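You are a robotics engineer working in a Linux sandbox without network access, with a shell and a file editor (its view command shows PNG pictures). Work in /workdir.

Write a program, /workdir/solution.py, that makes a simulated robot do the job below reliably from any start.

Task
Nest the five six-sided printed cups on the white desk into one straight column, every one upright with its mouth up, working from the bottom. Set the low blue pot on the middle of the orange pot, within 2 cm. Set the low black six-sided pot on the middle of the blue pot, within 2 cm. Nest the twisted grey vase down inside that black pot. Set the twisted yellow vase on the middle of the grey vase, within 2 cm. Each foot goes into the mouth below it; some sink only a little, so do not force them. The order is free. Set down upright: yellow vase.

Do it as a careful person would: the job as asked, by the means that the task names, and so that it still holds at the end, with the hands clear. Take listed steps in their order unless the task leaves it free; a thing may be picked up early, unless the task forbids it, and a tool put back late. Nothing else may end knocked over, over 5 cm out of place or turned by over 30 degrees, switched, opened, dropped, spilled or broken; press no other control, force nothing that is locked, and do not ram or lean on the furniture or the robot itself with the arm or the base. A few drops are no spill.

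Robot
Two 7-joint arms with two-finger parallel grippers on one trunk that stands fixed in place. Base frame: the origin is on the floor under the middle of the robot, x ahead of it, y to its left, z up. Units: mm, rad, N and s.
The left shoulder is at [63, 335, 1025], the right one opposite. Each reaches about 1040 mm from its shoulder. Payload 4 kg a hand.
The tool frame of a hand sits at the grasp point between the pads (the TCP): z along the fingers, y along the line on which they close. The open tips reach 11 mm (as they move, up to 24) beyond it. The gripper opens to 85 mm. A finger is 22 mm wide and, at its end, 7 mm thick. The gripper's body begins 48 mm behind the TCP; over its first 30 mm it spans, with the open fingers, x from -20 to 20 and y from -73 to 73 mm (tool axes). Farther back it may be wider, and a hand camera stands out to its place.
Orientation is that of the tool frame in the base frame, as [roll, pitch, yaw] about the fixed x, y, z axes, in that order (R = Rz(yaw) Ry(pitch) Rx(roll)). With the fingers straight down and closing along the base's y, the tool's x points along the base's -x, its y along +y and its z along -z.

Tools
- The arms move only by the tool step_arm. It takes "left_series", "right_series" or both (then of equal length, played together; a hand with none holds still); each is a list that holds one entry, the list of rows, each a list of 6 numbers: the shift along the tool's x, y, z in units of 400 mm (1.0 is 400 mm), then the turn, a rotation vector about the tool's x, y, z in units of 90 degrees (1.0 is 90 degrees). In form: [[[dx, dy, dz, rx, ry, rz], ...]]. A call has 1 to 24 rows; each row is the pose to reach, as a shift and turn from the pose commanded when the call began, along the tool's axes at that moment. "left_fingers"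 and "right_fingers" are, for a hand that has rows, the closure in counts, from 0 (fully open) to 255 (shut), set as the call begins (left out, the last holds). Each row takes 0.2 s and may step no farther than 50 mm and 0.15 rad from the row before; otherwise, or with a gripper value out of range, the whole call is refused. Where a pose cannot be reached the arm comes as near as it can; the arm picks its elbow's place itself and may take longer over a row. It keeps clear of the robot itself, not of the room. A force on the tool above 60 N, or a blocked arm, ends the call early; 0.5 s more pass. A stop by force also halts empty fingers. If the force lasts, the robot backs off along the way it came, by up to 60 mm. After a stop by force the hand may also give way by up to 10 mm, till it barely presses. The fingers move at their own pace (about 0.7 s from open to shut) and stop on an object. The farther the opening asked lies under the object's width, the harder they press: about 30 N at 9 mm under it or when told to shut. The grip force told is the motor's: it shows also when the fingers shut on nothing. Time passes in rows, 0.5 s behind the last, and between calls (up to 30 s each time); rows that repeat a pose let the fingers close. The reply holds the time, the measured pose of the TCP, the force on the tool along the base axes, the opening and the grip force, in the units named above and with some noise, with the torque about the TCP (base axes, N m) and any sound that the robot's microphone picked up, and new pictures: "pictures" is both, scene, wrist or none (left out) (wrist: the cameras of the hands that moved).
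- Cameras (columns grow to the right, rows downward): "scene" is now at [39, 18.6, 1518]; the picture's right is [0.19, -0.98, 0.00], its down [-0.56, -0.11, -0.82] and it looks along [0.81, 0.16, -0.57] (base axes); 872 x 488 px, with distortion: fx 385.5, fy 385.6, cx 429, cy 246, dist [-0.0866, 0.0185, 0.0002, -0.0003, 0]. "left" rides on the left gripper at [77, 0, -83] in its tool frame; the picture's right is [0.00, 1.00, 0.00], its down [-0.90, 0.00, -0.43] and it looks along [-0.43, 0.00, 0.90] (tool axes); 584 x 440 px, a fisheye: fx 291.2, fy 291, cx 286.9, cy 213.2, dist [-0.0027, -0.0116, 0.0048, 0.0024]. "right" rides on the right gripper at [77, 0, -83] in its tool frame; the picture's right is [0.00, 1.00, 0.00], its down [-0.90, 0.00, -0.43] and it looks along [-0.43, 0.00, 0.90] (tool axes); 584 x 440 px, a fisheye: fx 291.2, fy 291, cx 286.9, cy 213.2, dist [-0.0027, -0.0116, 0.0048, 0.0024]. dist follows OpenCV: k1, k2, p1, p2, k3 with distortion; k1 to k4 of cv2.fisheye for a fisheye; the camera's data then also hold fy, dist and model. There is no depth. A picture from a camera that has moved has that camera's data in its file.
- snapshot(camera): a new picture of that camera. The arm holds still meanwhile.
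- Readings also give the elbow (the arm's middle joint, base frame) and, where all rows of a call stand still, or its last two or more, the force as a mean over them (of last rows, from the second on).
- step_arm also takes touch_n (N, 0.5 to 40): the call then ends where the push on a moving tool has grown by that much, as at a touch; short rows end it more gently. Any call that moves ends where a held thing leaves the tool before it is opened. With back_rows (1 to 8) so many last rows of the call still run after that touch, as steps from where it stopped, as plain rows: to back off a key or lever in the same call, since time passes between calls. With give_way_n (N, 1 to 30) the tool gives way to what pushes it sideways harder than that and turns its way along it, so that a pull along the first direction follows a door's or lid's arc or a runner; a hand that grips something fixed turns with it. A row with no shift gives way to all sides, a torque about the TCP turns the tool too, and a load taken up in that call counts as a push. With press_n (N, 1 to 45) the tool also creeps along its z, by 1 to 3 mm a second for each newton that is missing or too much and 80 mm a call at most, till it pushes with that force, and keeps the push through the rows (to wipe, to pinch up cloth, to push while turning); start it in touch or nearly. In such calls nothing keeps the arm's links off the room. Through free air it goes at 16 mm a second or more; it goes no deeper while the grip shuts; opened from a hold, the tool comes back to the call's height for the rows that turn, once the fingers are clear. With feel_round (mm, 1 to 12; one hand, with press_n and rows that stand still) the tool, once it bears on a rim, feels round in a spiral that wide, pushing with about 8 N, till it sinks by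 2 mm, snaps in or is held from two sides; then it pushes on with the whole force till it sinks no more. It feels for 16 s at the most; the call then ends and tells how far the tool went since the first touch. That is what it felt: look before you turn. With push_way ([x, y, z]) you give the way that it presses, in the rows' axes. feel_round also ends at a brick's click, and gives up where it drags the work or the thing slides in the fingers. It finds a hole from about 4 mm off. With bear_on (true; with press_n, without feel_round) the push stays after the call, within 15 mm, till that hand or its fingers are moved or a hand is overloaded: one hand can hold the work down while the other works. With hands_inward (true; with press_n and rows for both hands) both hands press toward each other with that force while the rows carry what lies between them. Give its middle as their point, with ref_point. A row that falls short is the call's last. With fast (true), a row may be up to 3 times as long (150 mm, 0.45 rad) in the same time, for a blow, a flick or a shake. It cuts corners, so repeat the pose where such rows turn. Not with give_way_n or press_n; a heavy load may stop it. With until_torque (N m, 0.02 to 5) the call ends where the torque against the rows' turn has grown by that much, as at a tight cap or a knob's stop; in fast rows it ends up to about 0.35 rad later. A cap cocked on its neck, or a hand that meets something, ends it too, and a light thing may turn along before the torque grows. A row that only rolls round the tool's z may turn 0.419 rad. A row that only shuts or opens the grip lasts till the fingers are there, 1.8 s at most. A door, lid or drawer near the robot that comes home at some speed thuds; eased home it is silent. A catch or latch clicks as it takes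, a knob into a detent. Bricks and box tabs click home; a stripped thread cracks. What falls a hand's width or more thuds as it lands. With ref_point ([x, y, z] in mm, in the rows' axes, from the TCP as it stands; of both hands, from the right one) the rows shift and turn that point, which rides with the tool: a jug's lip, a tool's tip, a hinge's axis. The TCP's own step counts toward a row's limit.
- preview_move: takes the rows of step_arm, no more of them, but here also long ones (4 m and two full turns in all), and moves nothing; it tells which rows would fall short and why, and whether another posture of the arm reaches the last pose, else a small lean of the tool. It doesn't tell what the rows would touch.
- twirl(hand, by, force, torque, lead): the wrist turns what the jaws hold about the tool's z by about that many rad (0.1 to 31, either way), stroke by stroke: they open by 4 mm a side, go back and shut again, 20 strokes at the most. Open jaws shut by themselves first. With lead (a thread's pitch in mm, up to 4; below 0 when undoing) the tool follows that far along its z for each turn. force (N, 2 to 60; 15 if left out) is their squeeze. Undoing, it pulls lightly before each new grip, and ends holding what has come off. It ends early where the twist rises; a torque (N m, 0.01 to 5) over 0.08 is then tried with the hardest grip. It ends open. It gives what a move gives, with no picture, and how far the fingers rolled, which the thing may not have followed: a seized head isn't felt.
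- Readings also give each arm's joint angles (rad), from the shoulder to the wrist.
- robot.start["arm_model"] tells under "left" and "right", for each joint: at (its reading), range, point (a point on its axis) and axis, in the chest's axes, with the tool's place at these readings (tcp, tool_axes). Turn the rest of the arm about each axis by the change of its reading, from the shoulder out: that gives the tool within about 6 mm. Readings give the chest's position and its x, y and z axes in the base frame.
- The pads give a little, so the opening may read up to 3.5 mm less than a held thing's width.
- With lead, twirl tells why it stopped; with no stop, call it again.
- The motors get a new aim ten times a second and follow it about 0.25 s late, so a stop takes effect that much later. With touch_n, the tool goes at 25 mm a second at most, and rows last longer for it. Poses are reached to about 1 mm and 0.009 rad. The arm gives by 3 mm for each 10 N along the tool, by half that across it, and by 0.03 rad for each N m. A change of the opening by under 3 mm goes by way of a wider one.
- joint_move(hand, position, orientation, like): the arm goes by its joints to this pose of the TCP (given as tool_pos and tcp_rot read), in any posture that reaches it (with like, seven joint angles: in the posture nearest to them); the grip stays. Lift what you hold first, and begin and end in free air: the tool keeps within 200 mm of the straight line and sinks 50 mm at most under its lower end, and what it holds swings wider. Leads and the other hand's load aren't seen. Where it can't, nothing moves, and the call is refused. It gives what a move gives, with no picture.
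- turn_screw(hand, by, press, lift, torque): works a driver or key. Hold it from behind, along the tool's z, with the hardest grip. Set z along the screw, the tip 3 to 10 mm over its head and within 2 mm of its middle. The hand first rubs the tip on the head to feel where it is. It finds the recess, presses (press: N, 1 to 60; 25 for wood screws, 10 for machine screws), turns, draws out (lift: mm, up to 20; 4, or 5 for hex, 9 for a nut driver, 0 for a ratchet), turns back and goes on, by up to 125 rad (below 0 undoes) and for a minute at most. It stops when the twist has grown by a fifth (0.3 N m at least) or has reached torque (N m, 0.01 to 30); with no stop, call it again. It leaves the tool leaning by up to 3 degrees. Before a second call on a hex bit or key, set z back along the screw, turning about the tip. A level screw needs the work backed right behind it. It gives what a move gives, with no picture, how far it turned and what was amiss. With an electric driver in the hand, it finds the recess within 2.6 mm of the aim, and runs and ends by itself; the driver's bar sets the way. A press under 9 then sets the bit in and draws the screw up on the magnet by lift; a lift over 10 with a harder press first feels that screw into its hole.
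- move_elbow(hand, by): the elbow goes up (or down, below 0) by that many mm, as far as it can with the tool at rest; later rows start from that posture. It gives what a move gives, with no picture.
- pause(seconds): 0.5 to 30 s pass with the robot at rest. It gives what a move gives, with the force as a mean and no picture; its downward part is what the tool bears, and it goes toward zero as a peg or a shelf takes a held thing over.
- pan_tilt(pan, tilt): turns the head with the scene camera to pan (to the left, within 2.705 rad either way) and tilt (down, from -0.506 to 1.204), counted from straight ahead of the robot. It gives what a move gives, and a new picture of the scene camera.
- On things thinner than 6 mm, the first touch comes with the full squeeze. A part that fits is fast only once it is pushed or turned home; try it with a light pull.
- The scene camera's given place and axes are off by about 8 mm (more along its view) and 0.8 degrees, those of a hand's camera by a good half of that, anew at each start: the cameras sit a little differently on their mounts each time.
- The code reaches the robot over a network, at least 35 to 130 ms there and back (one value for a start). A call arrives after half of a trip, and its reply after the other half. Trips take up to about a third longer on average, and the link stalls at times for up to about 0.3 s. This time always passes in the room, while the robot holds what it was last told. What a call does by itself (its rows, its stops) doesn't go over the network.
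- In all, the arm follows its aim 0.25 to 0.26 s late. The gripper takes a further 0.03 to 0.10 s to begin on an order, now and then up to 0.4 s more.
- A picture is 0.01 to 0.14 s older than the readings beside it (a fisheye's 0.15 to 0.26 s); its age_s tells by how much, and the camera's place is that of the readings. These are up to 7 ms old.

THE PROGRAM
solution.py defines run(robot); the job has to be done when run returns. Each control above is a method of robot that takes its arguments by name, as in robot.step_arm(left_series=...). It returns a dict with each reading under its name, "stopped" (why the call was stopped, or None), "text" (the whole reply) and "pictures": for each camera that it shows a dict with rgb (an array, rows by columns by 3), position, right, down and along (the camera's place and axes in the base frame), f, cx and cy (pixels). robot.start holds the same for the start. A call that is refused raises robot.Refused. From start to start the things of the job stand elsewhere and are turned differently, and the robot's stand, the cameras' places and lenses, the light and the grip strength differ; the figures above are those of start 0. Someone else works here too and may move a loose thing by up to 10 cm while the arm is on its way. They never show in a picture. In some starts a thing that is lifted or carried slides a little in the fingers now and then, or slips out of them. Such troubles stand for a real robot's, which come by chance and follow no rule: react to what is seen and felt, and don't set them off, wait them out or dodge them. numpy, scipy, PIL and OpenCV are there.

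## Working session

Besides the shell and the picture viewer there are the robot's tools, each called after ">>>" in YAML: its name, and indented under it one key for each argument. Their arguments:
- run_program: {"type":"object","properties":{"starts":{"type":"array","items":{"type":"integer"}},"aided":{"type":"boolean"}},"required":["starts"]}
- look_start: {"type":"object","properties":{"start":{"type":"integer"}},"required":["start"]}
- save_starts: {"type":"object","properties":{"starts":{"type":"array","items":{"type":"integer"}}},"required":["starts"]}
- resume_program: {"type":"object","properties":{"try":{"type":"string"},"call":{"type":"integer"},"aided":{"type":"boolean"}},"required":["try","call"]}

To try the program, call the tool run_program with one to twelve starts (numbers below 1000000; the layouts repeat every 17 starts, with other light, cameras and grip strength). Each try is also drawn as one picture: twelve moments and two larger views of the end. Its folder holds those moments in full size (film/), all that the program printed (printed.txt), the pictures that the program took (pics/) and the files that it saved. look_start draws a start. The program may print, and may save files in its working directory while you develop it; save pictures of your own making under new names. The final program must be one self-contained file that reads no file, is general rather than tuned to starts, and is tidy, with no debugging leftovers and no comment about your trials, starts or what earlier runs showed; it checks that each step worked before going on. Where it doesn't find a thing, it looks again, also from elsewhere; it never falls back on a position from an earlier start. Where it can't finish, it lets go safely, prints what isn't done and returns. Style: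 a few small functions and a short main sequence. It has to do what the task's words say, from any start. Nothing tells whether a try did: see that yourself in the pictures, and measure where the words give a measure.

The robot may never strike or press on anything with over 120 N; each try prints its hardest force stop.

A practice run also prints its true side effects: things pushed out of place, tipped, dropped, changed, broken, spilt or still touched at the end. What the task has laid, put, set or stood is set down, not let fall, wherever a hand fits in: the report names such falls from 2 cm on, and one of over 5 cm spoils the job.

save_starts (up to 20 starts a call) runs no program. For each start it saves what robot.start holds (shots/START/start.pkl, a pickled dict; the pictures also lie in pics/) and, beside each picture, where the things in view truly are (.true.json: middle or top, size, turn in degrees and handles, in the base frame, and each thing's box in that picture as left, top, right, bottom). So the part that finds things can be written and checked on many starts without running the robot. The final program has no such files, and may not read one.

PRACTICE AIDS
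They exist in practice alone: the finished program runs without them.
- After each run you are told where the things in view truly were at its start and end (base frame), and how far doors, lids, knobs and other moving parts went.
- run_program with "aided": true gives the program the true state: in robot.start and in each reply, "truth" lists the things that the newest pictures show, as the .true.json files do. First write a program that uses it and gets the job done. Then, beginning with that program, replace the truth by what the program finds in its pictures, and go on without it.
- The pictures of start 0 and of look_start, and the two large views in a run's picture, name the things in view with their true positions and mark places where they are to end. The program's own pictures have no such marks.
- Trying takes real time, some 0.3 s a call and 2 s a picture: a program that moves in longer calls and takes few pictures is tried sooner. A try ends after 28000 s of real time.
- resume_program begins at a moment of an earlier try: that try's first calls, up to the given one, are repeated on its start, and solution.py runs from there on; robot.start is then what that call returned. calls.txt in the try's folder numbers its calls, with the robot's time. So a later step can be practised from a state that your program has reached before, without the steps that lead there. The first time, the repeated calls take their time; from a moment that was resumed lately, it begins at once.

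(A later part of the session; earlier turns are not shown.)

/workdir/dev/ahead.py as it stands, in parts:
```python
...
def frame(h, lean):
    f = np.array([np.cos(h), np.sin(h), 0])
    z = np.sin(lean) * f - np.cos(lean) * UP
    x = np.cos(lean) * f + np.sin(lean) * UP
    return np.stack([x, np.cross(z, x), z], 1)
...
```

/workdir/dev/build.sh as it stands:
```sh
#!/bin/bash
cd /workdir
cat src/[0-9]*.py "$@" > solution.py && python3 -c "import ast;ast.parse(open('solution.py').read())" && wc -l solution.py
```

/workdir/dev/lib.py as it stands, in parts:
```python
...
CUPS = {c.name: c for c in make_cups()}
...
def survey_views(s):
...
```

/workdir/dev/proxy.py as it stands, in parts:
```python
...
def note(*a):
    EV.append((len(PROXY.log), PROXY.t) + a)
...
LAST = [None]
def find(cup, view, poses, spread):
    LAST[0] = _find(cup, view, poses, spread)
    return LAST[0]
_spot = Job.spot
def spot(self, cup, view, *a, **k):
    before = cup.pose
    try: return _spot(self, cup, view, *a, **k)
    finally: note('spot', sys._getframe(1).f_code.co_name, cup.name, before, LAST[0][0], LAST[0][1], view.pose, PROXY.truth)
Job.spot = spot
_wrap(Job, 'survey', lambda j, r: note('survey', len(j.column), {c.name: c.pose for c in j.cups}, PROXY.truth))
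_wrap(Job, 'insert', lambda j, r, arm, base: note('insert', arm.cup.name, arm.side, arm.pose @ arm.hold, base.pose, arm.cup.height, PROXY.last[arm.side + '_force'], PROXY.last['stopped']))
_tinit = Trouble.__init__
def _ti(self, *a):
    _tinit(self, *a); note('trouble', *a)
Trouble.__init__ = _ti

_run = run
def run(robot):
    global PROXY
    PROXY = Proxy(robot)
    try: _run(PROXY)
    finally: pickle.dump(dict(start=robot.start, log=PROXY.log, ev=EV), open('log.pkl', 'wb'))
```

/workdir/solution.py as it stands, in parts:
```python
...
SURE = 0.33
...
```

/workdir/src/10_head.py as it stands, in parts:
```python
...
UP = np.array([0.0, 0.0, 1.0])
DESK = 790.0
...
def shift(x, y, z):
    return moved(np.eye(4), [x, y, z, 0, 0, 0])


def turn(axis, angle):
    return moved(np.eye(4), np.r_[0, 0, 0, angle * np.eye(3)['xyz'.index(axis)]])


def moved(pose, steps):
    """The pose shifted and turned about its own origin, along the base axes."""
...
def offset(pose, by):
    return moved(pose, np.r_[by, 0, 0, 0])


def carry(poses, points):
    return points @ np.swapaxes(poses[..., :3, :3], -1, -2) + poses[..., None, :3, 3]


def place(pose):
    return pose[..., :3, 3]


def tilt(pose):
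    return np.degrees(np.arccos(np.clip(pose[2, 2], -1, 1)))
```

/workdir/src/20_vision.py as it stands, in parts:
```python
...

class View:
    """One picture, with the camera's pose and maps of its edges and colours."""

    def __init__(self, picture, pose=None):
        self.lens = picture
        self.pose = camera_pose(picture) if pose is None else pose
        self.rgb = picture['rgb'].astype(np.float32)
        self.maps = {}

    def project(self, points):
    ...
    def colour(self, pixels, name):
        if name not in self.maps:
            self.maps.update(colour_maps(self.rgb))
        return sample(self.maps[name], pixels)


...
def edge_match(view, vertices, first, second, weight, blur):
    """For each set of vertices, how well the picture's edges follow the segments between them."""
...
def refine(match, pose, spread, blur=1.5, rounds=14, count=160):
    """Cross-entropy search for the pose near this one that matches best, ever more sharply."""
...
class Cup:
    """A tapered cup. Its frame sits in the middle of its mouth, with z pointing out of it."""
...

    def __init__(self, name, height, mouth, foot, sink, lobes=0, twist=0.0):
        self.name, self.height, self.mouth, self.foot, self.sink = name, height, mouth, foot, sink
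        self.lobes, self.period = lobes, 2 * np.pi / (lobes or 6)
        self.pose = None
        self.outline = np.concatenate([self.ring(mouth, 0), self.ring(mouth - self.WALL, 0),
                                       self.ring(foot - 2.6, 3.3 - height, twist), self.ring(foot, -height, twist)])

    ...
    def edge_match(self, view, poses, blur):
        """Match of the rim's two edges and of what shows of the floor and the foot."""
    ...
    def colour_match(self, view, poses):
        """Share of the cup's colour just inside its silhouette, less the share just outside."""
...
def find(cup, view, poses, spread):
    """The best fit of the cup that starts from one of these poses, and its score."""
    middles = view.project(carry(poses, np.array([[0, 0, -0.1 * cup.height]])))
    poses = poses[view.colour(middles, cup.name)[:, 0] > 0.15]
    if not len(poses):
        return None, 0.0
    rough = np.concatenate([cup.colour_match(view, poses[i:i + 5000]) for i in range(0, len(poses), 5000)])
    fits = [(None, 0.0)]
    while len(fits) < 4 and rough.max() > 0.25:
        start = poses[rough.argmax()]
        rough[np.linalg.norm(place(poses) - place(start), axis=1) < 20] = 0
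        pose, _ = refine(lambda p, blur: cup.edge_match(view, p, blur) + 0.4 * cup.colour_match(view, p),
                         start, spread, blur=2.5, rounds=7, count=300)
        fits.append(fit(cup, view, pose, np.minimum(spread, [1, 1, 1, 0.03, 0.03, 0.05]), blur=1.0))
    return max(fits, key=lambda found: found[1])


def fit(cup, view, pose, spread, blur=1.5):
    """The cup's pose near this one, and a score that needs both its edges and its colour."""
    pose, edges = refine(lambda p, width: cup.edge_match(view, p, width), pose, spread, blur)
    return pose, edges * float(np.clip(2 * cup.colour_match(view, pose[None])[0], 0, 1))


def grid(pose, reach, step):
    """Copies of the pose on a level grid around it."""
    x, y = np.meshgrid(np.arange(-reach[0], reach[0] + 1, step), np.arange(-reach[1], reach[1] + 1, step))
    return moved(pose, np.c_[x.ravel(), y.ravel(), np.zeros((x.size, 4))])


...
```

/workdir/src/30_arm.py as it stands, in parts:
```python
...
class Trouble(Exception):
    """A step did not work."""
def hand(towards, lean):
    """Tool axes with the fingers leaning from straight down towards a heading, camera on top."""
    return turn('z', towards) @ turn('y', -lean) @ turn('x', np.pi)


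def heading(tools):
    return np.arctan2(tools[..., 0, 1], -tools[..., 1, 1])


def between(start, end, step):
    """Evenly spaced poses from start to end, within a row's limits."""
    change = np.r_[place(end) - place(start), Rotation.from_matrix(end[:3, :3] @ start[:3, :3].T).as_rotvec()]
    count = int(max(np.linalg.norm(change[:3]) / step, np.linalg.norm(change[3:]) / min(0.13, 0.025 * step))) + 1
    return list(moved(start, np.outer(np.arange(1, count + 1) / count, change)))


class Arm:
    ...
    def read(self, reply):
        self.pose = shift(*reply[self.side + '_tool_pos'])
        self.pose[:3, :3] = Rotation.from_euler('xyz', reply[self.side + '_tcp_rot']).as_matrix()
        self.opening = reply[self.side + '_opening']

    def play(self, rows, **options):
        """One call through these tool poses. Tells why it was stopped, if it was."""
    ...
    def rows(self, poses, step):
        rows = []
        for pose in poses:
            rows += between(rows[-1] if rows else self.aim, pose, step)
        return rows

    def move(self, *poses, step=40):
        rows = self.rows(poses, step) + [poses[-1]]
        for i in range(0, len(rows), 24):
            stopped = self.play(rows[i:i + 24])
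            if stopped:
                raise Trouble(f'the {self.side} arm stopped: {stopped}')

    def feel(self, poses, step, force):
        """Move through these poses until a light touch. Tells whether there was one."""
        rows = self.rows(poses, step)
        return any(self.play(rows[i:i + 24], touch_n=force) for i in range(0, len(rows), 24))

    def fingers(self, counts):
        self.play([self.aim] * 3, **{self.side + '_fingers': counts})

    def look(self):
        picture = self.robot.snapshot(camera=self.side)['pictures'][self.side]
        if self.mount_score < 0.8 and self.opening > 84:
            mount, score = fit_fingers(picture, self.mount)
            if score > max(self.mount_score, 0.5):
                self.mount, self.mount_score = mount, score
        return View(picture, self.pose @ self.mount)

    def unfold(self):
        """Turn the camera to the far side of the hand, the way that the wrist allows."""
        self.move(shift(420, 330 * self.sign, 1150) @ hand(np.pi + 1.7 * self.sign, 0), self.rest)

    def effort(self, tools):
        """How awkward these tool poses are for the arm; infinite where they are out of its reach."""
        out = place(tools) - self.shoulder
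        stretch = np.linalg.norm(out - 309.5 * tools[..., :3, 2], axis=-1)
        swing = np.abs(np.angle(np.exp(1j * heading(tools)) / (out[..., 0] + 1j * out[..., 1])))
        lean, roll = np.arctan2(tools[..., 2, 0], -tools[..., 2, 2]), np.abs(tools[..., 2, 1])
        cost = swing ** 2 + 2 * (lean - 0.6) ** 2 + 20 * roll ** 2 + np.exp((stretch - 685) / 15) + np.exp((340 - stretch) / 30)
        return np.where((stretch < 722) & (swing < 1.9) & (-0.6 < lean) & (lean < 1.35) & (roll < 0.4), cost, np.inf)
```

```bash
cd /workdir && cat > src/40_plan.py <<'EOF'


# ---------------------------------------------------------------- planning

# The open hand and the forearm as balls (x, y, z, radius) in the tool frame.
HAND = np.array([(0, 48, 4, 14), (0, -48, 4, 14), (0, 55, -22, 16), (0, -55, -22, 16), (0, 52, -58, 24),
                 (0, -52, -58, 24), (0, 0, -75, 30), (0, 0, -115, 45), (0, 0, -170, 50), (0, 0, -235, 60),
                 (0, 0, -310, 70), (77, 0, -95, 35)], float)
WAYS = np.array([hand(a, lean) for a in np.radians(range(0, 360, 10)) for lean in np.radians(range(-165, 170, 10))])


def room(tools, cups, balls=HAND, slack=0):
    """The least distance of the hand from the desk and from these cups."""
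    points = carry(tools, balls[:, :3])
    gaps = [points[..., 2] - DESK] + [cup.gap(points, slack) for cup in cups]
    return (np.min(gaps, 0) - balls[:, 3]).min(-1)


def burden(arm, tools, cups):
    """The cost of these tool poses, for the arm's posture and for the room around the hand."""
    cost = arm.effort(tools)
    gap = room(tools[np.isfinite(cost)], cups)
    cost[np.isfinite(cost)] += np.where(gap > 2, np.exp((15 - gap) / 6), np.inf)
    return cost


def level(pose):
    """The turn about the cup's axis that makes its y axis level."""
    return turn('z', np.arctan2(pose[2, 1], pose[2, 0]))


def choose_grasp(arms, cup, goals, costs, others, beside_goal):
    """The arm, and its tool's pose on the cup, that best serve to take the cup to one of the goals."""
    depth = np.interp(tilt(cup.pose), [30, 80, 100, 180], [2, 15, 15, cup.height - 20])
    grips = level(cup.pose) @ shift(0, 0, -depth) @ WAYS
    best = np.inf, None, None
    for arm in arms:
        start = burden(arm, cup.pose @ grips, others)
        for i in np.flatnonzero(np.isfinite(start)):
            cost = start[i] + np.min(costs + burden(arm, goals @ grips[i], beside_goal), initial=np.inf)
            if cost < best[0]:
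                best = cost, arm, grips[i]
    return best[1:]


def choose_goal(arm, goals, costs, cups):
    """The goal for the held cup that suits the arm best."""
    costs = costs + burden(arm, goals @ np.linalg.inv(arm.hold), cups)
    if not np.isfinite(costs).any():
        raise Trouble(f'the {arm.side} arm finds no place to set the {arm.cup.name} cup down')
    return goals[costs.argmin()]


def seats(cup, base):
    """The cup's poses in the base's mouth, turned the ways in which the foot has the most play."""
    middle = shift(*place(base.pose) + UP * (cup.height - np.mean(cup.sink)))
    yaw = np.arctan2(base.pose[1, 0], base.pose[0, 0]) + base.skew - cup.skew
    return np.array([middle @ turn('z', yaw + a) for a in np.radians(range(15, 360, 30))])


def seated(cup, base):
    x, y, z = place(cup.pose) - place(base.pose)
    return tilt(cup.pose) < 6 and np.hypot(x, y) < 10 and cup.sink[0] - 4 < cup.height - z < cup.sink[1] + 6
EOF
cat > src/50_job.py <<'EOF'


# ---------------------------------------------------------------- the job

def make_cups():
    """Bottom to top: height, radius of mouth and foot, and how deep the foot sinks into the cup below."""
    return [Cup('orange', 54.7, 38, 29.6, (0, 0)), Cup('blue', 54.7, 38, 29.6, (2, 11)),
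            Cup('black', 54.7, 38, 29.6, (2, 11)), Cup('grey', 78, 31.9, 23.6, (47, 53), 6, 0, 0.05),
            Cup('yellow', 106, 31.8, 23.7, (8, 23), 8, -1.17, -0.08)]


class Job:
    def __init__(self, robot):
        self.robot = robot
        self.arms = [Arm(robot, 'left'), Arm(robot, 'right')]
        self.cups = make_cups()
        self.column = []
        self.views = []

    def others(self, *cups):
        return [cup for cup in self.cups if cup.pose is not None and cup not in cups]

    # -- looking

    def survey(self):
        """With the hands parked, see how much of the column stands and where the other cups are."""
        scene = self.robot.pan_tilt(pan=0, tilt=0.75)['pictures']['scene']
        self.views = [View(scene)] + [arm.look() for arm in self.arms]
        while self.column and agree(self.column[-1], self.column[-1].pose, self.views)[1] < SURE:
            self.column.pop()
        for cup in self.cups[len(self.column):]:
            if cup.pose is None or agree(cup, cup.pose, self.views)[1] < SURE:
                cup.pose = search(cup, self.views)
        if not self.column and self.cups[0].pose is not None and tilt(self.cups[0].pose) < 6:
            self.column = self.cups[:1]

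    def spot(self, cup, view, reach, spread):
        """Look for the cup around its last place. Tells how far off it was."""
        pose, score = find(cup, view, grid(cup.pose, (reach, reach), 4), spread)
        if score < SURE:
            raise Trouble(f'the {cup.name} cup is not where it was')
        cup.pose, way = pose, place(pose) - place(cup.pose)
        return np.linalg.norm(way)

    def see_held(self, arm):
        """Look how the cup sits in the fingers."""
        view = arm.look()
        arm.cup.pose = arm.pose @ arm.hold
        self.spot(arm.cup, view, 4, LOOSE)
        arm.hold = np.linalg.inv(arm.pose) @ arm.cup.pose
        return view

    def desk_share(self, poses, radius):
        """How much of the ground under these poses looks like free desk."""
        ring = radius * np.c_[np.cos(Cup.ANGLES), np.sin(Cup.ANGLES), np.zeros(48)][::4]
        points = place(poses)[:, None] * [1, 1, 0] + UP * DESK + np.r_[ring, 0.5 * ring]
        return np.max([view.colour(view.project(points), 'desk') for view in self.views], 0).mean(1)

    # -- choosing places

    def rests(self, cup, lying=False):
        """Poses for the cup on free desk, and their costs. A lying one must be fit to be stood up next."""
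        spots = grid(shift(720, 0, DESK + 30), (160, 520), 40)
        gaps = np.min([np.full(len(spots), 999)] + [other.gap(place(spots)) for other in self.others(cup)], 0)
        costs = 20 * (1 - self.desk_share(spots, 75)) + np.exp((110 - gaps) / 15)
        costs += np.linalg.norm(place(spots) - place(cup.pose), axis=1) / 300
        turns = [turn('z', a) for a in np.radians(range(0, 360, 30))]
        ways = [a @ cup.lying @ b @ level(cup.pose).T for a in turns for b in turns] if lying else [a @ cup.standing for a in turns]
        best = np.argsort(costs)[:25]
        goals = np.array([shift(*spots[i, :2, 3], 0) @ way for i in best for way in ways])
        costs = np.repeat(costs[best], len(ways))
        if lying:
            grasps = np.array([goal @ level(goal) for goal in goals]) @ shift(0, 0, -15) @ hand(np.pi, 1.1)
            costs += np.min([burden(arm, grasps, self.others(cup)) for arm in self.arms], 0)
        return goals, costs

    def lookout(self, arm, base, seat):
        """A tool pose near the base from which the camera sees its mouth past the held cup."""
        cup = arm.cup
        above = offset(seat, UP * (np.mean(cup.sink) + 18)) @ np.linalg.inv(arm.hold)
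        swing, away = (a.ravel() for a in np.meshgrid(np.linspace(-0.8, 0.8, 9), np.arange(90, 240, 10)))
        steps = np.c_[-away * np.cos(heading(above) + swing), -away * np.sin(heading(above) + swing), np.zeros((len(away), 4))]
        tools = moved(above, steps)
        held, aim = (p - place(tools @ arm.mount) for p in (place(tools @ arm.hold), place(base.pose)))
        near, far = np.linalg.norm(held, axis=1), np.linalg.norm(aim, axis=1)
        clear = np.arccos((held * aim).sum(1) / near / far) - cup.mouth / near - base.mouth / far
        cost = away / 50 + swing ** 2 + 3 * (1 - self.desk_share(tools, 60)) + 100 * (clear < 0.03)
        cost += 10 * (room(tools, self.others(cup), arm.balls()) < 15) + 10 * np.isinf(arm.effort(tools))
        return tools[cost.argmin()]

    # -- moving

    def travel(self, arm, goal):
        """Go there in a straight line, rising over whatever stands in the way."""
        ends = np.array([arm.aim, goal])
        middle = shift(*place(ends).mean(0)) @ hand(heading(ends).mean(), leaning(ends).mean())
        line = np.array([arm.aim] + arm.rows([middle, goal], 25 if arm.cup else 35))
        for _ in range(40):
            gap = np.minimum(room(line, self.others(arm.cup), arm.balls(), 20), room(line, self.column, arm.balls(), 50))
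            line[gap < 14, 2, 3] += 10
        line[:, 2, 3] = maximum_filter1d(line[:, 2, 3], 3)
        arm.move(*line, goal)

    def pick(self, arm, cup, grip):
        for height, reach, spread in ((130, 24, RESTING if tilt(cup.pose) < 1 else LOOSE), (45, 8, LOOSE)):
            self.travel(arm, offset(cup.pose @ grip, UP * height))
            self.spot(cup, arm.look(), reach, spread)
        grasp = cup.pose @ grip
        arm.move(offset(grasp, UP * 35))
        if arm.feel([grasp], 5, 4):
            raise Trouble(f'the hand touched something on its way down to the {cup.name} cup')
        arm.fingers(255)
        if not 2 * cup.foot - 5 < arm.opening < 2 * cup.mouth + 5:
            raise Trouble(f'the fingers did not close on the {cup.name} cup')
        arm.cup, arm.hold = cup, np.linalg.inv(arm.pose) @ cup.pose
        arm.move(offset(arm.aim, UP * 40), step=15)
        self.see_held(arm)

    def bring(self, arm, base):
        """Carry the held cup up to the column, see just where its mouth is, and tell the seat there."""
        way = 0
        for _ in range(4):
            seat = choose_goal(arm, seats(arm.cup, base), 0, self.others(arm.cup, *self.column))
            if 0 < way < 15:
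                return seat
            self.travel(arm, self.lookout(arm, base, seat))
            way = self.spot(base, self.see_held(arm), 120, RESTING)
        raise Trouble(f'the {base.name} cup keeps moving')

    def insert(self, arm, base, seat):
        """Dip the near edge of the foot into the mouth, draw it to the wall, stand the cup up and lower it."""
        cup = arm.cup
        forward = turn('z', heading(seat @ np.linalg.inv(arm.hold)))

        def tool(ahead, up, lean):
            edge = shift(*place(base.pose)) @ forward @ shift(ahead - cup.foot, 0, up) @ turn('y', -lean)
            return edge @ shift(cup.foot, 0, cup.height) @ forward.T @ offset(seat, -place(seat)) @ np.linalg.inv(arm.hold)

        arm.move(tool(7, 14, 0.21), step=25)
        self.see_held(arm)
        arm.feel([tool(7, 6, 0.21), tool(7, -3.5, 0.21), tool(-2.5, -3.5, 0.21), tool(-3.5, -3.5, 0), tool(0, -3.5, 0)], 2.5, 4)
        if tilt(arm.pose @ arm.hold) > 4:
            raise Trouble(f'the {cup.name} cup caught on the rim')
        if cup.sink[0] < 10 or not arm.feel([tool(0, 2 - cup.sink[0], 0)], 3, 4):
            arm.feel([tool(0, -cup.sink[1] - 4, 0)], 1, 3)

    def release(self, arm):
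        cup, arm.cup = arm.cup, None
        cup.pose = arm.pose @ arm.hold
        arm.fingers(0)
        arm.move(offset(arm.aim, UP * 45), step=15)
        self.spot(cup, arm.look(), 12, LOOSE)

    def set_down(self, arm, goals, costs):
        tool = choose_goal(arm, goals, costs, self.others(arm.cup)) @ np.linalg.inv(arm.hold)
        self.travel(arm, offset(tool, UP * 30))
        arm.feel([offset(tool, UP * -15)], 3, 3)
        self.release(arm)

    def clear_hands(self):
        """Set down whatever is held, open the fingers and park both arms."""
        for arm in self.arms:
            if arm.cup and arm.opening > 30:
                self.set_down(arm, *self.rests(arm.cup))
            if arm.cup:
                arm.cup.pose, arm.cup = None, None
            if arm.opening < 82:
                arm.fingers(0)
            if np.linalg.norm(place(arm.aim) - place(arm.rest)) > 10:
                self.travel(arm, arm.rest)

    # -- the steps

    def nest(self, cup, base):
        """Put the cup into the top of the column, if one arm can do that. Tells whether it could."""
        arm, grip = choose_grasp(self.arms, cup, seats(cup, base), 0, self.others(cup, *self.column[-1:] * (cup.pose[2, 3] > DESK + cup.height + 20)), self.others(cup, *self.column))
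        if arm:
            self.pick(arm, cup, grip)
            self.insert(arm, base, self.bring(arm, base))
            self.release(arm)
            if not seated(cup, base):
                raise Trouble(f'the {cup.name} cup does not sit straight in the {base.name} one')
            self.column.append(cup)
        return bool(arm)

    def rearrange(self, cup):
        """Stand the cup on free desk, or failing that lay it so that it can be stood up next."""
        for lying in (False, True):
            goals, costs = self.rests(cup, lying)
            arm, grip = choose_grasp(self.arms, cup, goals, costs, self.others(cup), self.others(cup))
            if arm:
                self.pick(arm, cup, grip)
                return self.set_down(arm, goals, costs)
        raise Trouble(f'the {cup.name} cup is out of reach')

    def advance(self):
        cup = self.cups[len(self.column)]
        if cup.pose is None:
            raise Trouble(f'the {cup.name} cup is not to be seen')
        if tilt(cup.pose) > 35 or not self.nest(cup, self.column[-1]):
            self.rearrange(cup)


def run(robot):
    job = Job(robot)
    for arm in job.arms:
        arm.unfold()
    for _ in range(10):
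        try:
            job.clear_hands()
            job.survey()
            if job.column == job.cups:
                return
            job.advance()
        except Trouble as trouble:
            print(trouble)
EOF
python3 - <<'EOF'
p='/workdir/src/20_vision.py'; s=open(p).read()
s=s.replace('''class View:
''','''SURE = 0.33                                        # the least score at which a cup counts as seen
RESTING = np.array([4, 4, 0, 0, 0, 0.35])          # doubt (mm, rad) about a cup that stands level
LYING = np.array([4, 4, 0, 0.2, 0.2, 0.2])         # ... about one that lies on the desk
LOOSE = np.array([3, 3, 3, 0.08, 0.08, 0.12])      # ... about one that was seen just before


class View:
''')
s=s.replace('''lobes=0, twist=0.0):
        self.name''','''lobes=0, twist=0.0, skew=0.0):
        self.name''')
s=s.replace('''        self.lobes, self.period = lobes, 2 * np.pi / (lobes or 6)
        self.pose = None
''','''        self.lobes, self.skew = lobes, skew
        self.pose = None
        self.standing = shift(0, 0, DESK + height)
        self.lying = shift(height / 2, 0, DESK + mouth - 1) @ turn('y', np.arctan2(height, mouth - foot))
        self.upturned = shift(0, 0, DESK) @ turn('y', np.pi)
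''')
s=s.replace('''def grid(pose, reach, step):''','''def agree(cup, pose, views):
    """The cup as the nearest view shows it about this pose, and how well the best two views agree on it."""
    fits = [find(cup, view, grid(pose, (20, 20), 4), RESTING) for view in views]
    seen = [(np.linalg.norm(place(view.pose) - place(pose)), i) for i, view in enumerate(views) if fits[i][1] > SURE]
    return fits[min(seen)[1]][0] if seen else None, np.mean(sorted(score for _, score in fits)[-2:])


def search(cup, views):
    """Where on the desk the cup stands or lies, or None."""
    found = []
    for ways, spread in (([cup.standing], RESTING), ([cup.upturned], RESTING),
                         ([turn('z', a) @ cup.lying for a in Cup.ANGLES[::3]], LYING)):
        poses = np.concatenate([grid(offset(way, [780, -50, 0]), (280, 650), 7) for way in ways])
        for view in views:
            pose, score = find(cup, view, poses, spread)
            if score > SURE:
                found.append(agree(cup, pose, views))
    pose, score = max(found, key=lambda fit: fit[1], default=(None, 0))
    return pose if score > SURE else None


def grid(pose, reach, step):''')
open(p,'w').write(s)
p='/workdir/src/30_arm.py'; s=open(p).read()
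s=s.replace('''def between(start, end, step):''','''def leaning(tools):
    return np.arctan2(tools[..., 2, 0], -tools[..., 2, 2])


def between(start, end, step):''')
s=s.replace("lean, roll = np.arctan2(tools[..., 2, 0], -tools[..., 2, 2]), np.abs","lean, roll = leaning(tools), np.abs")
s=s.replace('''    def effort(self, tools):''','''    def balls(self):
        """The hand with what it holds."""
        if self.cup is None:
            return HAND
        return np.r_[HAND, np.c_[carry(self.hold, self.cup.outline[::4]), np.zeros(48)]]

    def effort(self, tools):''')
open(p,'w').write(s)
p='/workdir/dev/proxy.py'; s=open(p).read()
s=s.replace("lambda j, r, arm, base: note('insert', arm.cup.name,","lambda j, r, arm, base, seat: note('insert', arm.cup.name + ' rel%.0f' % (np.degrees(np.arctan2(*(np.linalg.inv(base.pose) @ arm.pose @ arm.hold)[1::-1, 0]) - base.skew + arm.cup.skew) % 60),")
open(p,'w').write(s)
EOF
cat > dev/x2.py <<'EOF'

import os, random
_seats = seats
_Y = {}
def seats(cup, base):
    y = _Y.setdefault(cup.name, random.SystemRandom().choice([15, 45, 15, 45, 30, 22, 38, 10]))
    return _seats(cup, base)[::2] @ turn('z', np.radians(y - 15))
EOF
dev/build.sh dev/x2.py dev/proxy.py
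cat > dev/t8.py <<'EOF'
exec(open('/workdir/dev/lib.py').read())
for s in (101,102,106):
    V, T = survey_views(s)
    line=str(s); t0=time.time()
    for n, cup in CUPS.items():
        p = search(cup, list(V.values()))
        line += f' | {n} ' + ('none' if p is None else f"{(place(p)[:2]-T[n]['centre'][:2]).round()} t{tilt(p):.0f} {time.time()-t0:.0f}s")
    print(line)
EOF
python3 dev/t8.py
```

```text
721 solution.pyTraceback (most recent call last):
  File "/workdir/dev/t8.py", line 6, in <module>
    p = search(cup, list(V.values()))
  File "<string>", line 257, in search
  File "<string>", line 223, in find
  File "<string>", line 89, in colour
  File "<string>", line 99, in sample
cv2.error: OpenCV(4.12.0) /io/opencv/modules/imgproc/src/imgwarp.cpp:1713: error: (-215:Assertion failed) dst.cols < SHRT_MAX && dst.rows < SHRT_MAX && src.cols < SHRT_MAX && src.rows < SHRT_MAX in function 'remap'
```

```bash
cd /workdir && python3 - <<'EOF'
p='/workdir/src/20_vision.py'; s=open(p).read()
a=s.index('def search(cup, views):'); b=s.index('def grid(')
s=s[:a]+'''def search(cup, views):
    """Where on the desk the cup stands or lies, or None."""
    spots = grid(shift(780, -50, 0), (280, 650), 7)
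    shown = np.array([view.colour(view.project(carry(spots, UP[None] * (DESK + 33))), cup.name)[:, 0] for view in views])
    spots = spots[(shown > 0.15).sum(0) >= 2]
    found = []
    for ways, spread in (([cup.standing], RESTING), ([cup.upturned], RESTING),
                         ([turn('z', a) @ cup.lying for a in Cup.ANGLES[::3]], LYING)):
        for view in views:
            pose, score = find(cup, view, np.concatenate([spots @ way for way in ways]), spread)
            if score > SURE:
                found.append(agree(cup, pose, views))
    pose, score = max(found, key=lambda fit: fit[1], default=(None, 0))
    return pose if score > SURE else None


'''+s[b:]
a=s.index("    middles = view.project(carry(poses"); b=s.index("    fits = [(None, 0.0)]")
s=s[:a]+'''    if not len(poses):
        return None, 0.0
    rough = np.concatenate([cup.colour_match(view, poses[i:i + 2000]) for i in range(0, len(poses), 2000)])
'''+s[b:]
open(p,'w').write(s)
EOF
python3 dev/t8.py
```

```text
101 | orange [-0. -1.] t0 19s | blue [-3.  5.] t0 35s | black [ 0. -1.] t0 48s | grey [-3.  2.] t0 62s | yellow [-6.  6.] t0 71s
102 | orange [-4. -1.] t0 14s | blue [1. 3.] t0 29s | black [-3. -0.] t0 47s | grey [1. 2.] t0 62s | yellow [1. 2.] t0 75s
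106 | orange [-4. -1.] t0 18s | blue [-4. -3.] t0 34s | black [-2. -2.] t0 53s | grey [-3. -1.] t0 66s | yellow [-4. -1.] t0 77s
```

```bash
cd /workdir && python3 - <<'EOF'
p='/workdir/src/20_vision.py'; s=open(p).read()
a=s.index('def find(cup, view'); b=s.index('def grid(')
s=s[:a]+'''def find(cup, view, poses, spread):
    """The best fit of the cup that starts from one of these poses, and a score that needs both edges and colour."""
    def match(tries, blur):
        return cup.edge_match(view, tries, blur) + 0.4 * cup.colour_match(view, tries)

    rough = np.concatenate([[]] + [cup.colour_match(view, poses[i:i + 2000]) for i in range(0, len(poses), 2000)])
    least = max(0.2, 0.6 * rough.max(initial=0))
    best = None, 0.0
    for _ in range(4):
        if rough.max(initial=0) < least or best[1] > 0.55:
            break
        start = poses[rough.argmax()]
        rough[np.linalg.norm(place(poses) - place(start), axis=1) < 20] = 0
        pose, _ = refine(match, start, spread, blur=2.5, rounds=7, count=300)
        pose, edges = refine(lambda tries, blur: cup.edge_match(view, tries, blur), pose,
                             np.minimum(spread, [1, 1, 1, 0.03, 0.03, 0.05]), blur=1.0)
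        score = edges * float(np.clip(2 * cup.colour_match(view, pose[None])[0], 0, 1))
        best = max(best, (pose, score), key=lambda fit: fit[1])
    return best


def agree(cup, pose, views):
    """The cup as the nearest view shows it about this pose, and how well the best two views agree on it."""
    fits = [find(cup, view, grid(pose, (20, 20), 4), RESTING) for view in views]
    seen = [(np.linalg.norm(place(view.pose) - place(pose)), i) for i, view in enumerate(views) if fits[i][1] > SURE]
    return fits[min(seen)[1]][0] if seen else None, np.mean(sorted(score for _, score in fits)[-2:])


def search(cup, views):
    """Where on the desk the cup stands or lies, or None."""
    spots = grid(shift(780, -50, 0), (280, 650), 7)
    shown = np.array([view.colour(view.project(carry(spots, UP[None] * (DESK + 33))), cup.name)[:, 0] for view in views])
    spots = spots[(shown > 0.15).sum(0) >= 2]
    best = None, SURE
    for ways, spread in (([cup.standing], RESTING), ([turn('z', a) @ cup.lying for a in Cup.ANGLES[::3]], LYING),
                         ([cup.upturned], RESTING)):
        fits = [find(cup, view, np.concatenate([spots @ way for way in ways]), spread) for view in views]
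        pose, score = max(fits, key=lambda fit: fit[1])
        if score > SURE:
            best = max(best, agree(cup, pose, views), key=lambda fit: fit[1])
        if best[1] > 0.55:
            break
    return best[0]


'''+s[b:]
open(p,'w').write(s)
EOF
python3 dev/t8.py; dev/build.sh dev/x2.py dev/proxy.py
```

```text
101 | orange [-0. -1.] t0 2s | blue [-3.  5.] t0 2s | black [ 0. -1.] t0 11s | grey [-3.  2.] t0 13s | yellow [-6.  6.] t0 17s
102 | orange [-4. -1.] t0 1s | blue [1. 3.] t0 2s | black [-3. -0.] t0 11s | grey [1. 2.] t0 13s | yellow [1. 2.] t0 14s
106 | orange [-4. -1.] t0 1s | blue [-3. -4.] t0 2s | black [-2. -2.] t0 4s | grey [-3. -1.] t0 5s | yellow [-4. -1.] t0 6s
722 solution.py
```

>>> run_program:
  starts: [201,202,203,204,205,206]
  aided: true

```text
start 201: the program crashed; ended at 15 s after 7 calls; force stops 0; side effects: none; picture: runs/011_start201/film.png
truly, at the start (base frame, mm): printed pot middle [874.0, 134.0, 817.0], turned 30.0 degrees; printed pot middle [701.0, 104.0, 817.0], turned 166.0 degrees; printed pot middle [703.0, -398.0, 817.0], turned 125.0 degrees; printed vase middle [743.0, 269.0, 829.0], turned 139.0 degrees; printed vase middle [888.0, 1.0, 843.0], turned 19.0 degrees
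truly, at the end (base frame, mm): printed pot middle [874.0, 134.0, 817.0], turned 30.0 degrees; printed pot middle [701.0, 104.0, 817.0], turned 166.0 degrees; printed pot middle [703.0, -398.0, 817.0], turned 125.0 degrees; printed vase middle [743.0, 269.0, 829.0], turned 139.0 degrees; printed vase middle [888.0, 1.0, 843.0], turned 19.0 degrees
Traceback (most recent call last):
  File "solution.py", line 721, in run
    try: _run(PROXY)
         ~~~~^^^^^^^
  File "solution.py", line 663, in run
    job.advance()
    ~~~~~~~~~~~^^
  File "solution.py", line 649, in advance
    if tilt(cup.pose) > 35 or not self.nest(cup, self.column[-1]):
                                  ~~~~~~~~~^^^^^^^^^^^^^^^^^^^^^^
  File "solution.py", line 625, in nest
    arm, grip = choose_grasp(self.arms, cup, seats(cup, base), 0, self.others(cup, *self.column[-1:] * (cup.pose[2, 3] > DESK + cup.height + 20)), self.others(cup, *self.column))
                                                                                    ~~~~~~~~~~~~~~~~~^~~~~~~~~~~~~~~~~~~~~~~~~~~~~~~~~~~~~~~~~~~
TypeError: can't multiply sequence by non-int of type 'numpy.bool'

start 202: the program crashed; ended at 15 s after 7 calls; force stops 0; side effects: none; picture: runs/011_start202/film.png
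truly, at the start (base frame, mm): printed pot middle [770.0, -31.0, 817.0], turned -3.0 degrees; printed pot middle [627.0, -90.0, 817.0], turned -68.0 degrees; printed pot middle [625.0, -257.0, 817.0], turned -172.0 degrees; printed vase middle [670.0, 263.0, 829.0], turned -72.0 degrees; printed vase middle [710.0, 113.0, 843.0], turned 134.0 degrees
truly, at the end (base frame, mm): printed pot middle [770.0, -31.0, 817.0], turned -3.0 degrees; printed pot middle [627.0, -90.0, 817.0], turned -68.0 degrees; printed pot middle [625.0, -257.0, 817.0], turned -172.0 degrees; printed vase middle [670.0, 263.0, 829.0], turned -72.0 degrees; printed vase middle [710.0, 113.0, 843.0], turned 134.0 degrees
Traceback (most recent call last):
  File "solution.py", line 721, in run
    try: _run(PROXY)
         ~~~~^^^^^^^
  File "solution.py", line 663, in run
    job.advance()
    ~~~~~~~~~~~^^
  File "solution.py", line 649, in advance
    if tilt(cup.pose) > 35 or not self.nest(cup, self.column[-1]):
                                  ~~~~~~~~~^^^^^^^^^^^^^^^^^^^^^^
  File "solution.py", line 625, in nest
    arm, grip = choose_grasp(self.arms, cup, seats(cup, base), 0, self.others(cup, *self.column[-1:] * (cup.pose[2, 3] > DESK + cup.height + 20)), self.others(cup, *self.column))
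                                                                                    ~~~~~~~~~~~~~~~~~^~~~~~~~~~~~~~~~~~~~~~~~~~~~~~~~~~~~~~~~~~~
TypeError: can't multiply sequence by non-int of type 'numpy.bool'

start 203: the program crashed; ended at 15 s after 7 calls; force stops 0; side effects: none; picture: runs/011_start203/film.png
truly, at the start (base frame, mm): printed pot middle [661.0, 36.0, 817.0], turned 130.0 degrees; printed pot middle [783.0, -55.0, 817.0], turned -152.0 degrees; printed pot middle [745.0, -264.0, 817.0], turned -92.0 degrees; printed vase middle [768.0, 271.0, 829.0], turned -99.0 degrees; printed vase middle [815.0, 59.0, 843.0], turned -168.0 degrees
truly, at the end (base frame, mm): printed pot middle [661.0, 36.0, 817.0], turned 130.0 degrees; printed pot middle [783.0, -55.0, 817.0], turned -152.0 degrees; printed pot middle [745.0, -264.0, 817.0], turned -92.0 degrees; printed vase middle [768.0, 271.0, 829.0], turned -99.0 degrees; printed vase middle [815.0, 59.0, 843.0], turned -168.0 degrees
Traceback (most recent call last):
  File "solution.py", line 721, in run
    try: _run(PROXY)
         ~~~~^^^^^^^
  File "solution.py", line 663, in run
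    job.advance()
    ~~~~~~~~~~~^^
  File "solution.py", line 649, in advance
    if tilt(cup.pose) > 35 or not self.nest(cup, self.column[-1]):
                                  ~~~~~~~~~^^^^^^^^^^^^^^^^^^^^^^
  File "solution.py", line 625, in nest
    arm, grip = choose_grasp(self.arms, cup, seats(cup, base), 0, self.others(cup, *self.column[-1:] * (cup.pose[2, 3] > DESK + cup.height + 20)), self.others(cup, *self.column))
                                                                                    ~~~~~~~~~~~~~~~~~^~~~~~~~~~~~~~~~~~~~~~~~~~~~~~~~~~~~~~~~~~~
TypeError: can't multiply sequence by non-int of type 'numpy.bool'

start 204: the program crashed; ended at 15 s after 7 calls; force stops 0; side effects: none; picture: runs/011_start204/film.png
truly, at the start (base frame, mm): printed pot middle [650.0, 21.0, 817.0], turned 30.0 degrees; printed pot middle [794.0, -74.0, 817.0], turned -33.0 degrees; printed pot middle [674.0, -270.0, 817.0], turned 1.0 degrees; printed vase middle [735.0, 294.0, 829.0], turned 18.0 degrees; printed vase middle [783.0, 83.0, 843.0], turned 21.0 degrees
truly, at the end (base frame, mm): printed pot middle [650.0, 21.0, 817.0], turned 30.0 degrees; printed pot middle [794.0, -74.0, 817.0], turned -33.0 degrees; printed pot middle [674.0, -270.0, 817.0], turned 1.0 degrees; printed vase middle [735.0, 294.0, 829.0], turned 18.0 degrees; printed vase middle [783.0, 83.0, 843.0], turned 21.0 degrees
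Traceback (most recent call last):
  File "solution.py", line 721, in run
    try: _run(PROXY)
         ~~~~^^^^^^^
  File "solution.py", line 663, in run
    job.advance()
    ~~~~~~~~~~~^^
  File "solution.py", line 649, in advance
    if tilt(cup.pose) > 35 or not self.nest(cup, self.column[-1]):
                                  ~~~~~~~~~^^^^^^^^^^^^^^^^^^^^^^
  File "solution.py", line 625, in nest
    arm, grip = choose_grasp(self.arms, cup, seats(cup, base), 0, self.others(cup, *self.column[-1:] * (cup.pose[2, 3] > DESK + cup.height + 20)), self.others(cup, *self.column))
                                                                                    ~~~~~~~~~~~~~~~~~^~~~~~~~~~~~~~~~~~~~~~~~~~~~~~~~~~~~~~~~~~~
TypeError: can't multiply sequence by non-int of type 'numpy.bool'

start 205: the program crashed; ended at 15 s after 7 calls; force stops 0; side effects: none; picture: runs/011_start205/film.png
truly, at the start (base frame, mm): printed pot middle [850.0, 9.0, 817.0], turned -86.0 degrees; printed pot middle [741.0, -180.0, 817.0], turned -51.0 degrees; printed pot middle [711.0, -331.0, 817.0], turned 61.0 degrees; printed vase middle [728.0, 275.0, 829.0], turned 46.0 degrees; printed vase middle [872.0, -84.0, 843.0], turned -2.0 degrees
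truly, at the end (base frame, mm): printed pot middle [850.0, 9.0, 817.0], turned -86.0 degrees; printed pot middle [741.0, -180.0, 817.0], turned -51.0 degrees; printed pot middle [711.0, -331.0, 817.0], turned 61.0 degrees; printed vase middle [728.0, 275.0, 829.0], turned 46.0 degrees; printed vase middle [872.0, -84.0, 843.0], turned -2.0 degrees
Traceback (most recent call last):
  File "solution.py", line 721, in run
    try: _run(PROXY)
         ~~~~^^^^^^^
  File "solution.py", line 663, in run
    job.advance()
    ~~~~~~~~~~~^^
  File "solution.py", line 649, in advance
    if tilt(cup.pose) > 35 or not self.nest(cup, self.column[-1]):
                                  ~~~~~~~~~^^^^^^^^^^^^^^^^^^^^^^
  File "solution.py", line 625, in nest
    arm, grip = choose_grasp(self.arms, cup, seats(cup, base), 0, self.others(cup, *self.column[-1:] * (cup.pose[2, 3] > DESK + cup.height + 20)), self.others(cup, *self.column))
                                                                                    ~~~~~~~~~~~~~~~~~^~~~~~~~~~~~~~~~~~~~~~~~~~~~~~~~~~~~~~~~~~~
TypeError: can't multiply sequence by non-int of type 'numpy.bool'

start 206: the program crashed; ended at 15 s after 7 calls; force stops 0; side effects: none; picture: runs/011_start206/film.png
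truly, at the start (base frame, mm): printed pot middle [787.0, -26.0, 817.0], turned -98.0 degrees; printed pot middle [650.0, -60.0, 817.0], turned -121.0 degrees; printed pot middle [704.0, -319.0, 817.0], turned -88.0 degrees; printed vase middle [660.0, 228.0, 829.0], turned 19.0 degrees; printed vase middle [852.0, 85.0, 843.0], turned 16.0 degrees
truly, at the end (base frame, mm): printed pot middle [787.0, -26.0, 817.0], turned -98.0 degrees; printed pot middle [650.0, -60.0, 817.0], turned -121.0 degrees; printed pot middle [704.0, -319.0, 817.0], turned -88.0 degrees; printed vase middle [660.0, 228.0, 829.0], turned 19.0 degrees; printed vase middle [852.0, 85.0, 843.0], turned 16.0 degrees
Traceback (most recent call last):
  File "solution.py", line 721, in run
    try: _run(PROXY)
         ~~~~^^^^^^^
  File "solution.py", line 663, in run
    job.advance()
    ~~~~~~~~~~~^^
  File "solution.py", line 649, in advance
    if tilt(cup.pose) > 35 or not self.nest(cup, self.column[-1]):
                                  ~~~~~~~~~^^^^^^^^^^^^^^^^^^^^^^
  File "solution.py", line 625, in nest
    arm, grip = choose_grasp(self.arms, cup, seats(cup, base), 0, self.others(cup, *self.column[-1:] * (cup.pose[2, 3] > DESK + cup.height + 20)), self.others(cup, *self.column))
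                                                                                    ~~~~~~~~~~~~~~~~~^~~~~~~~~~~~~~~~~~~~~~~~~~~~~~~~~~~~~~~~~~~
TypeError: can't multiply sequence by non-int of type 'numpy.bool'
```

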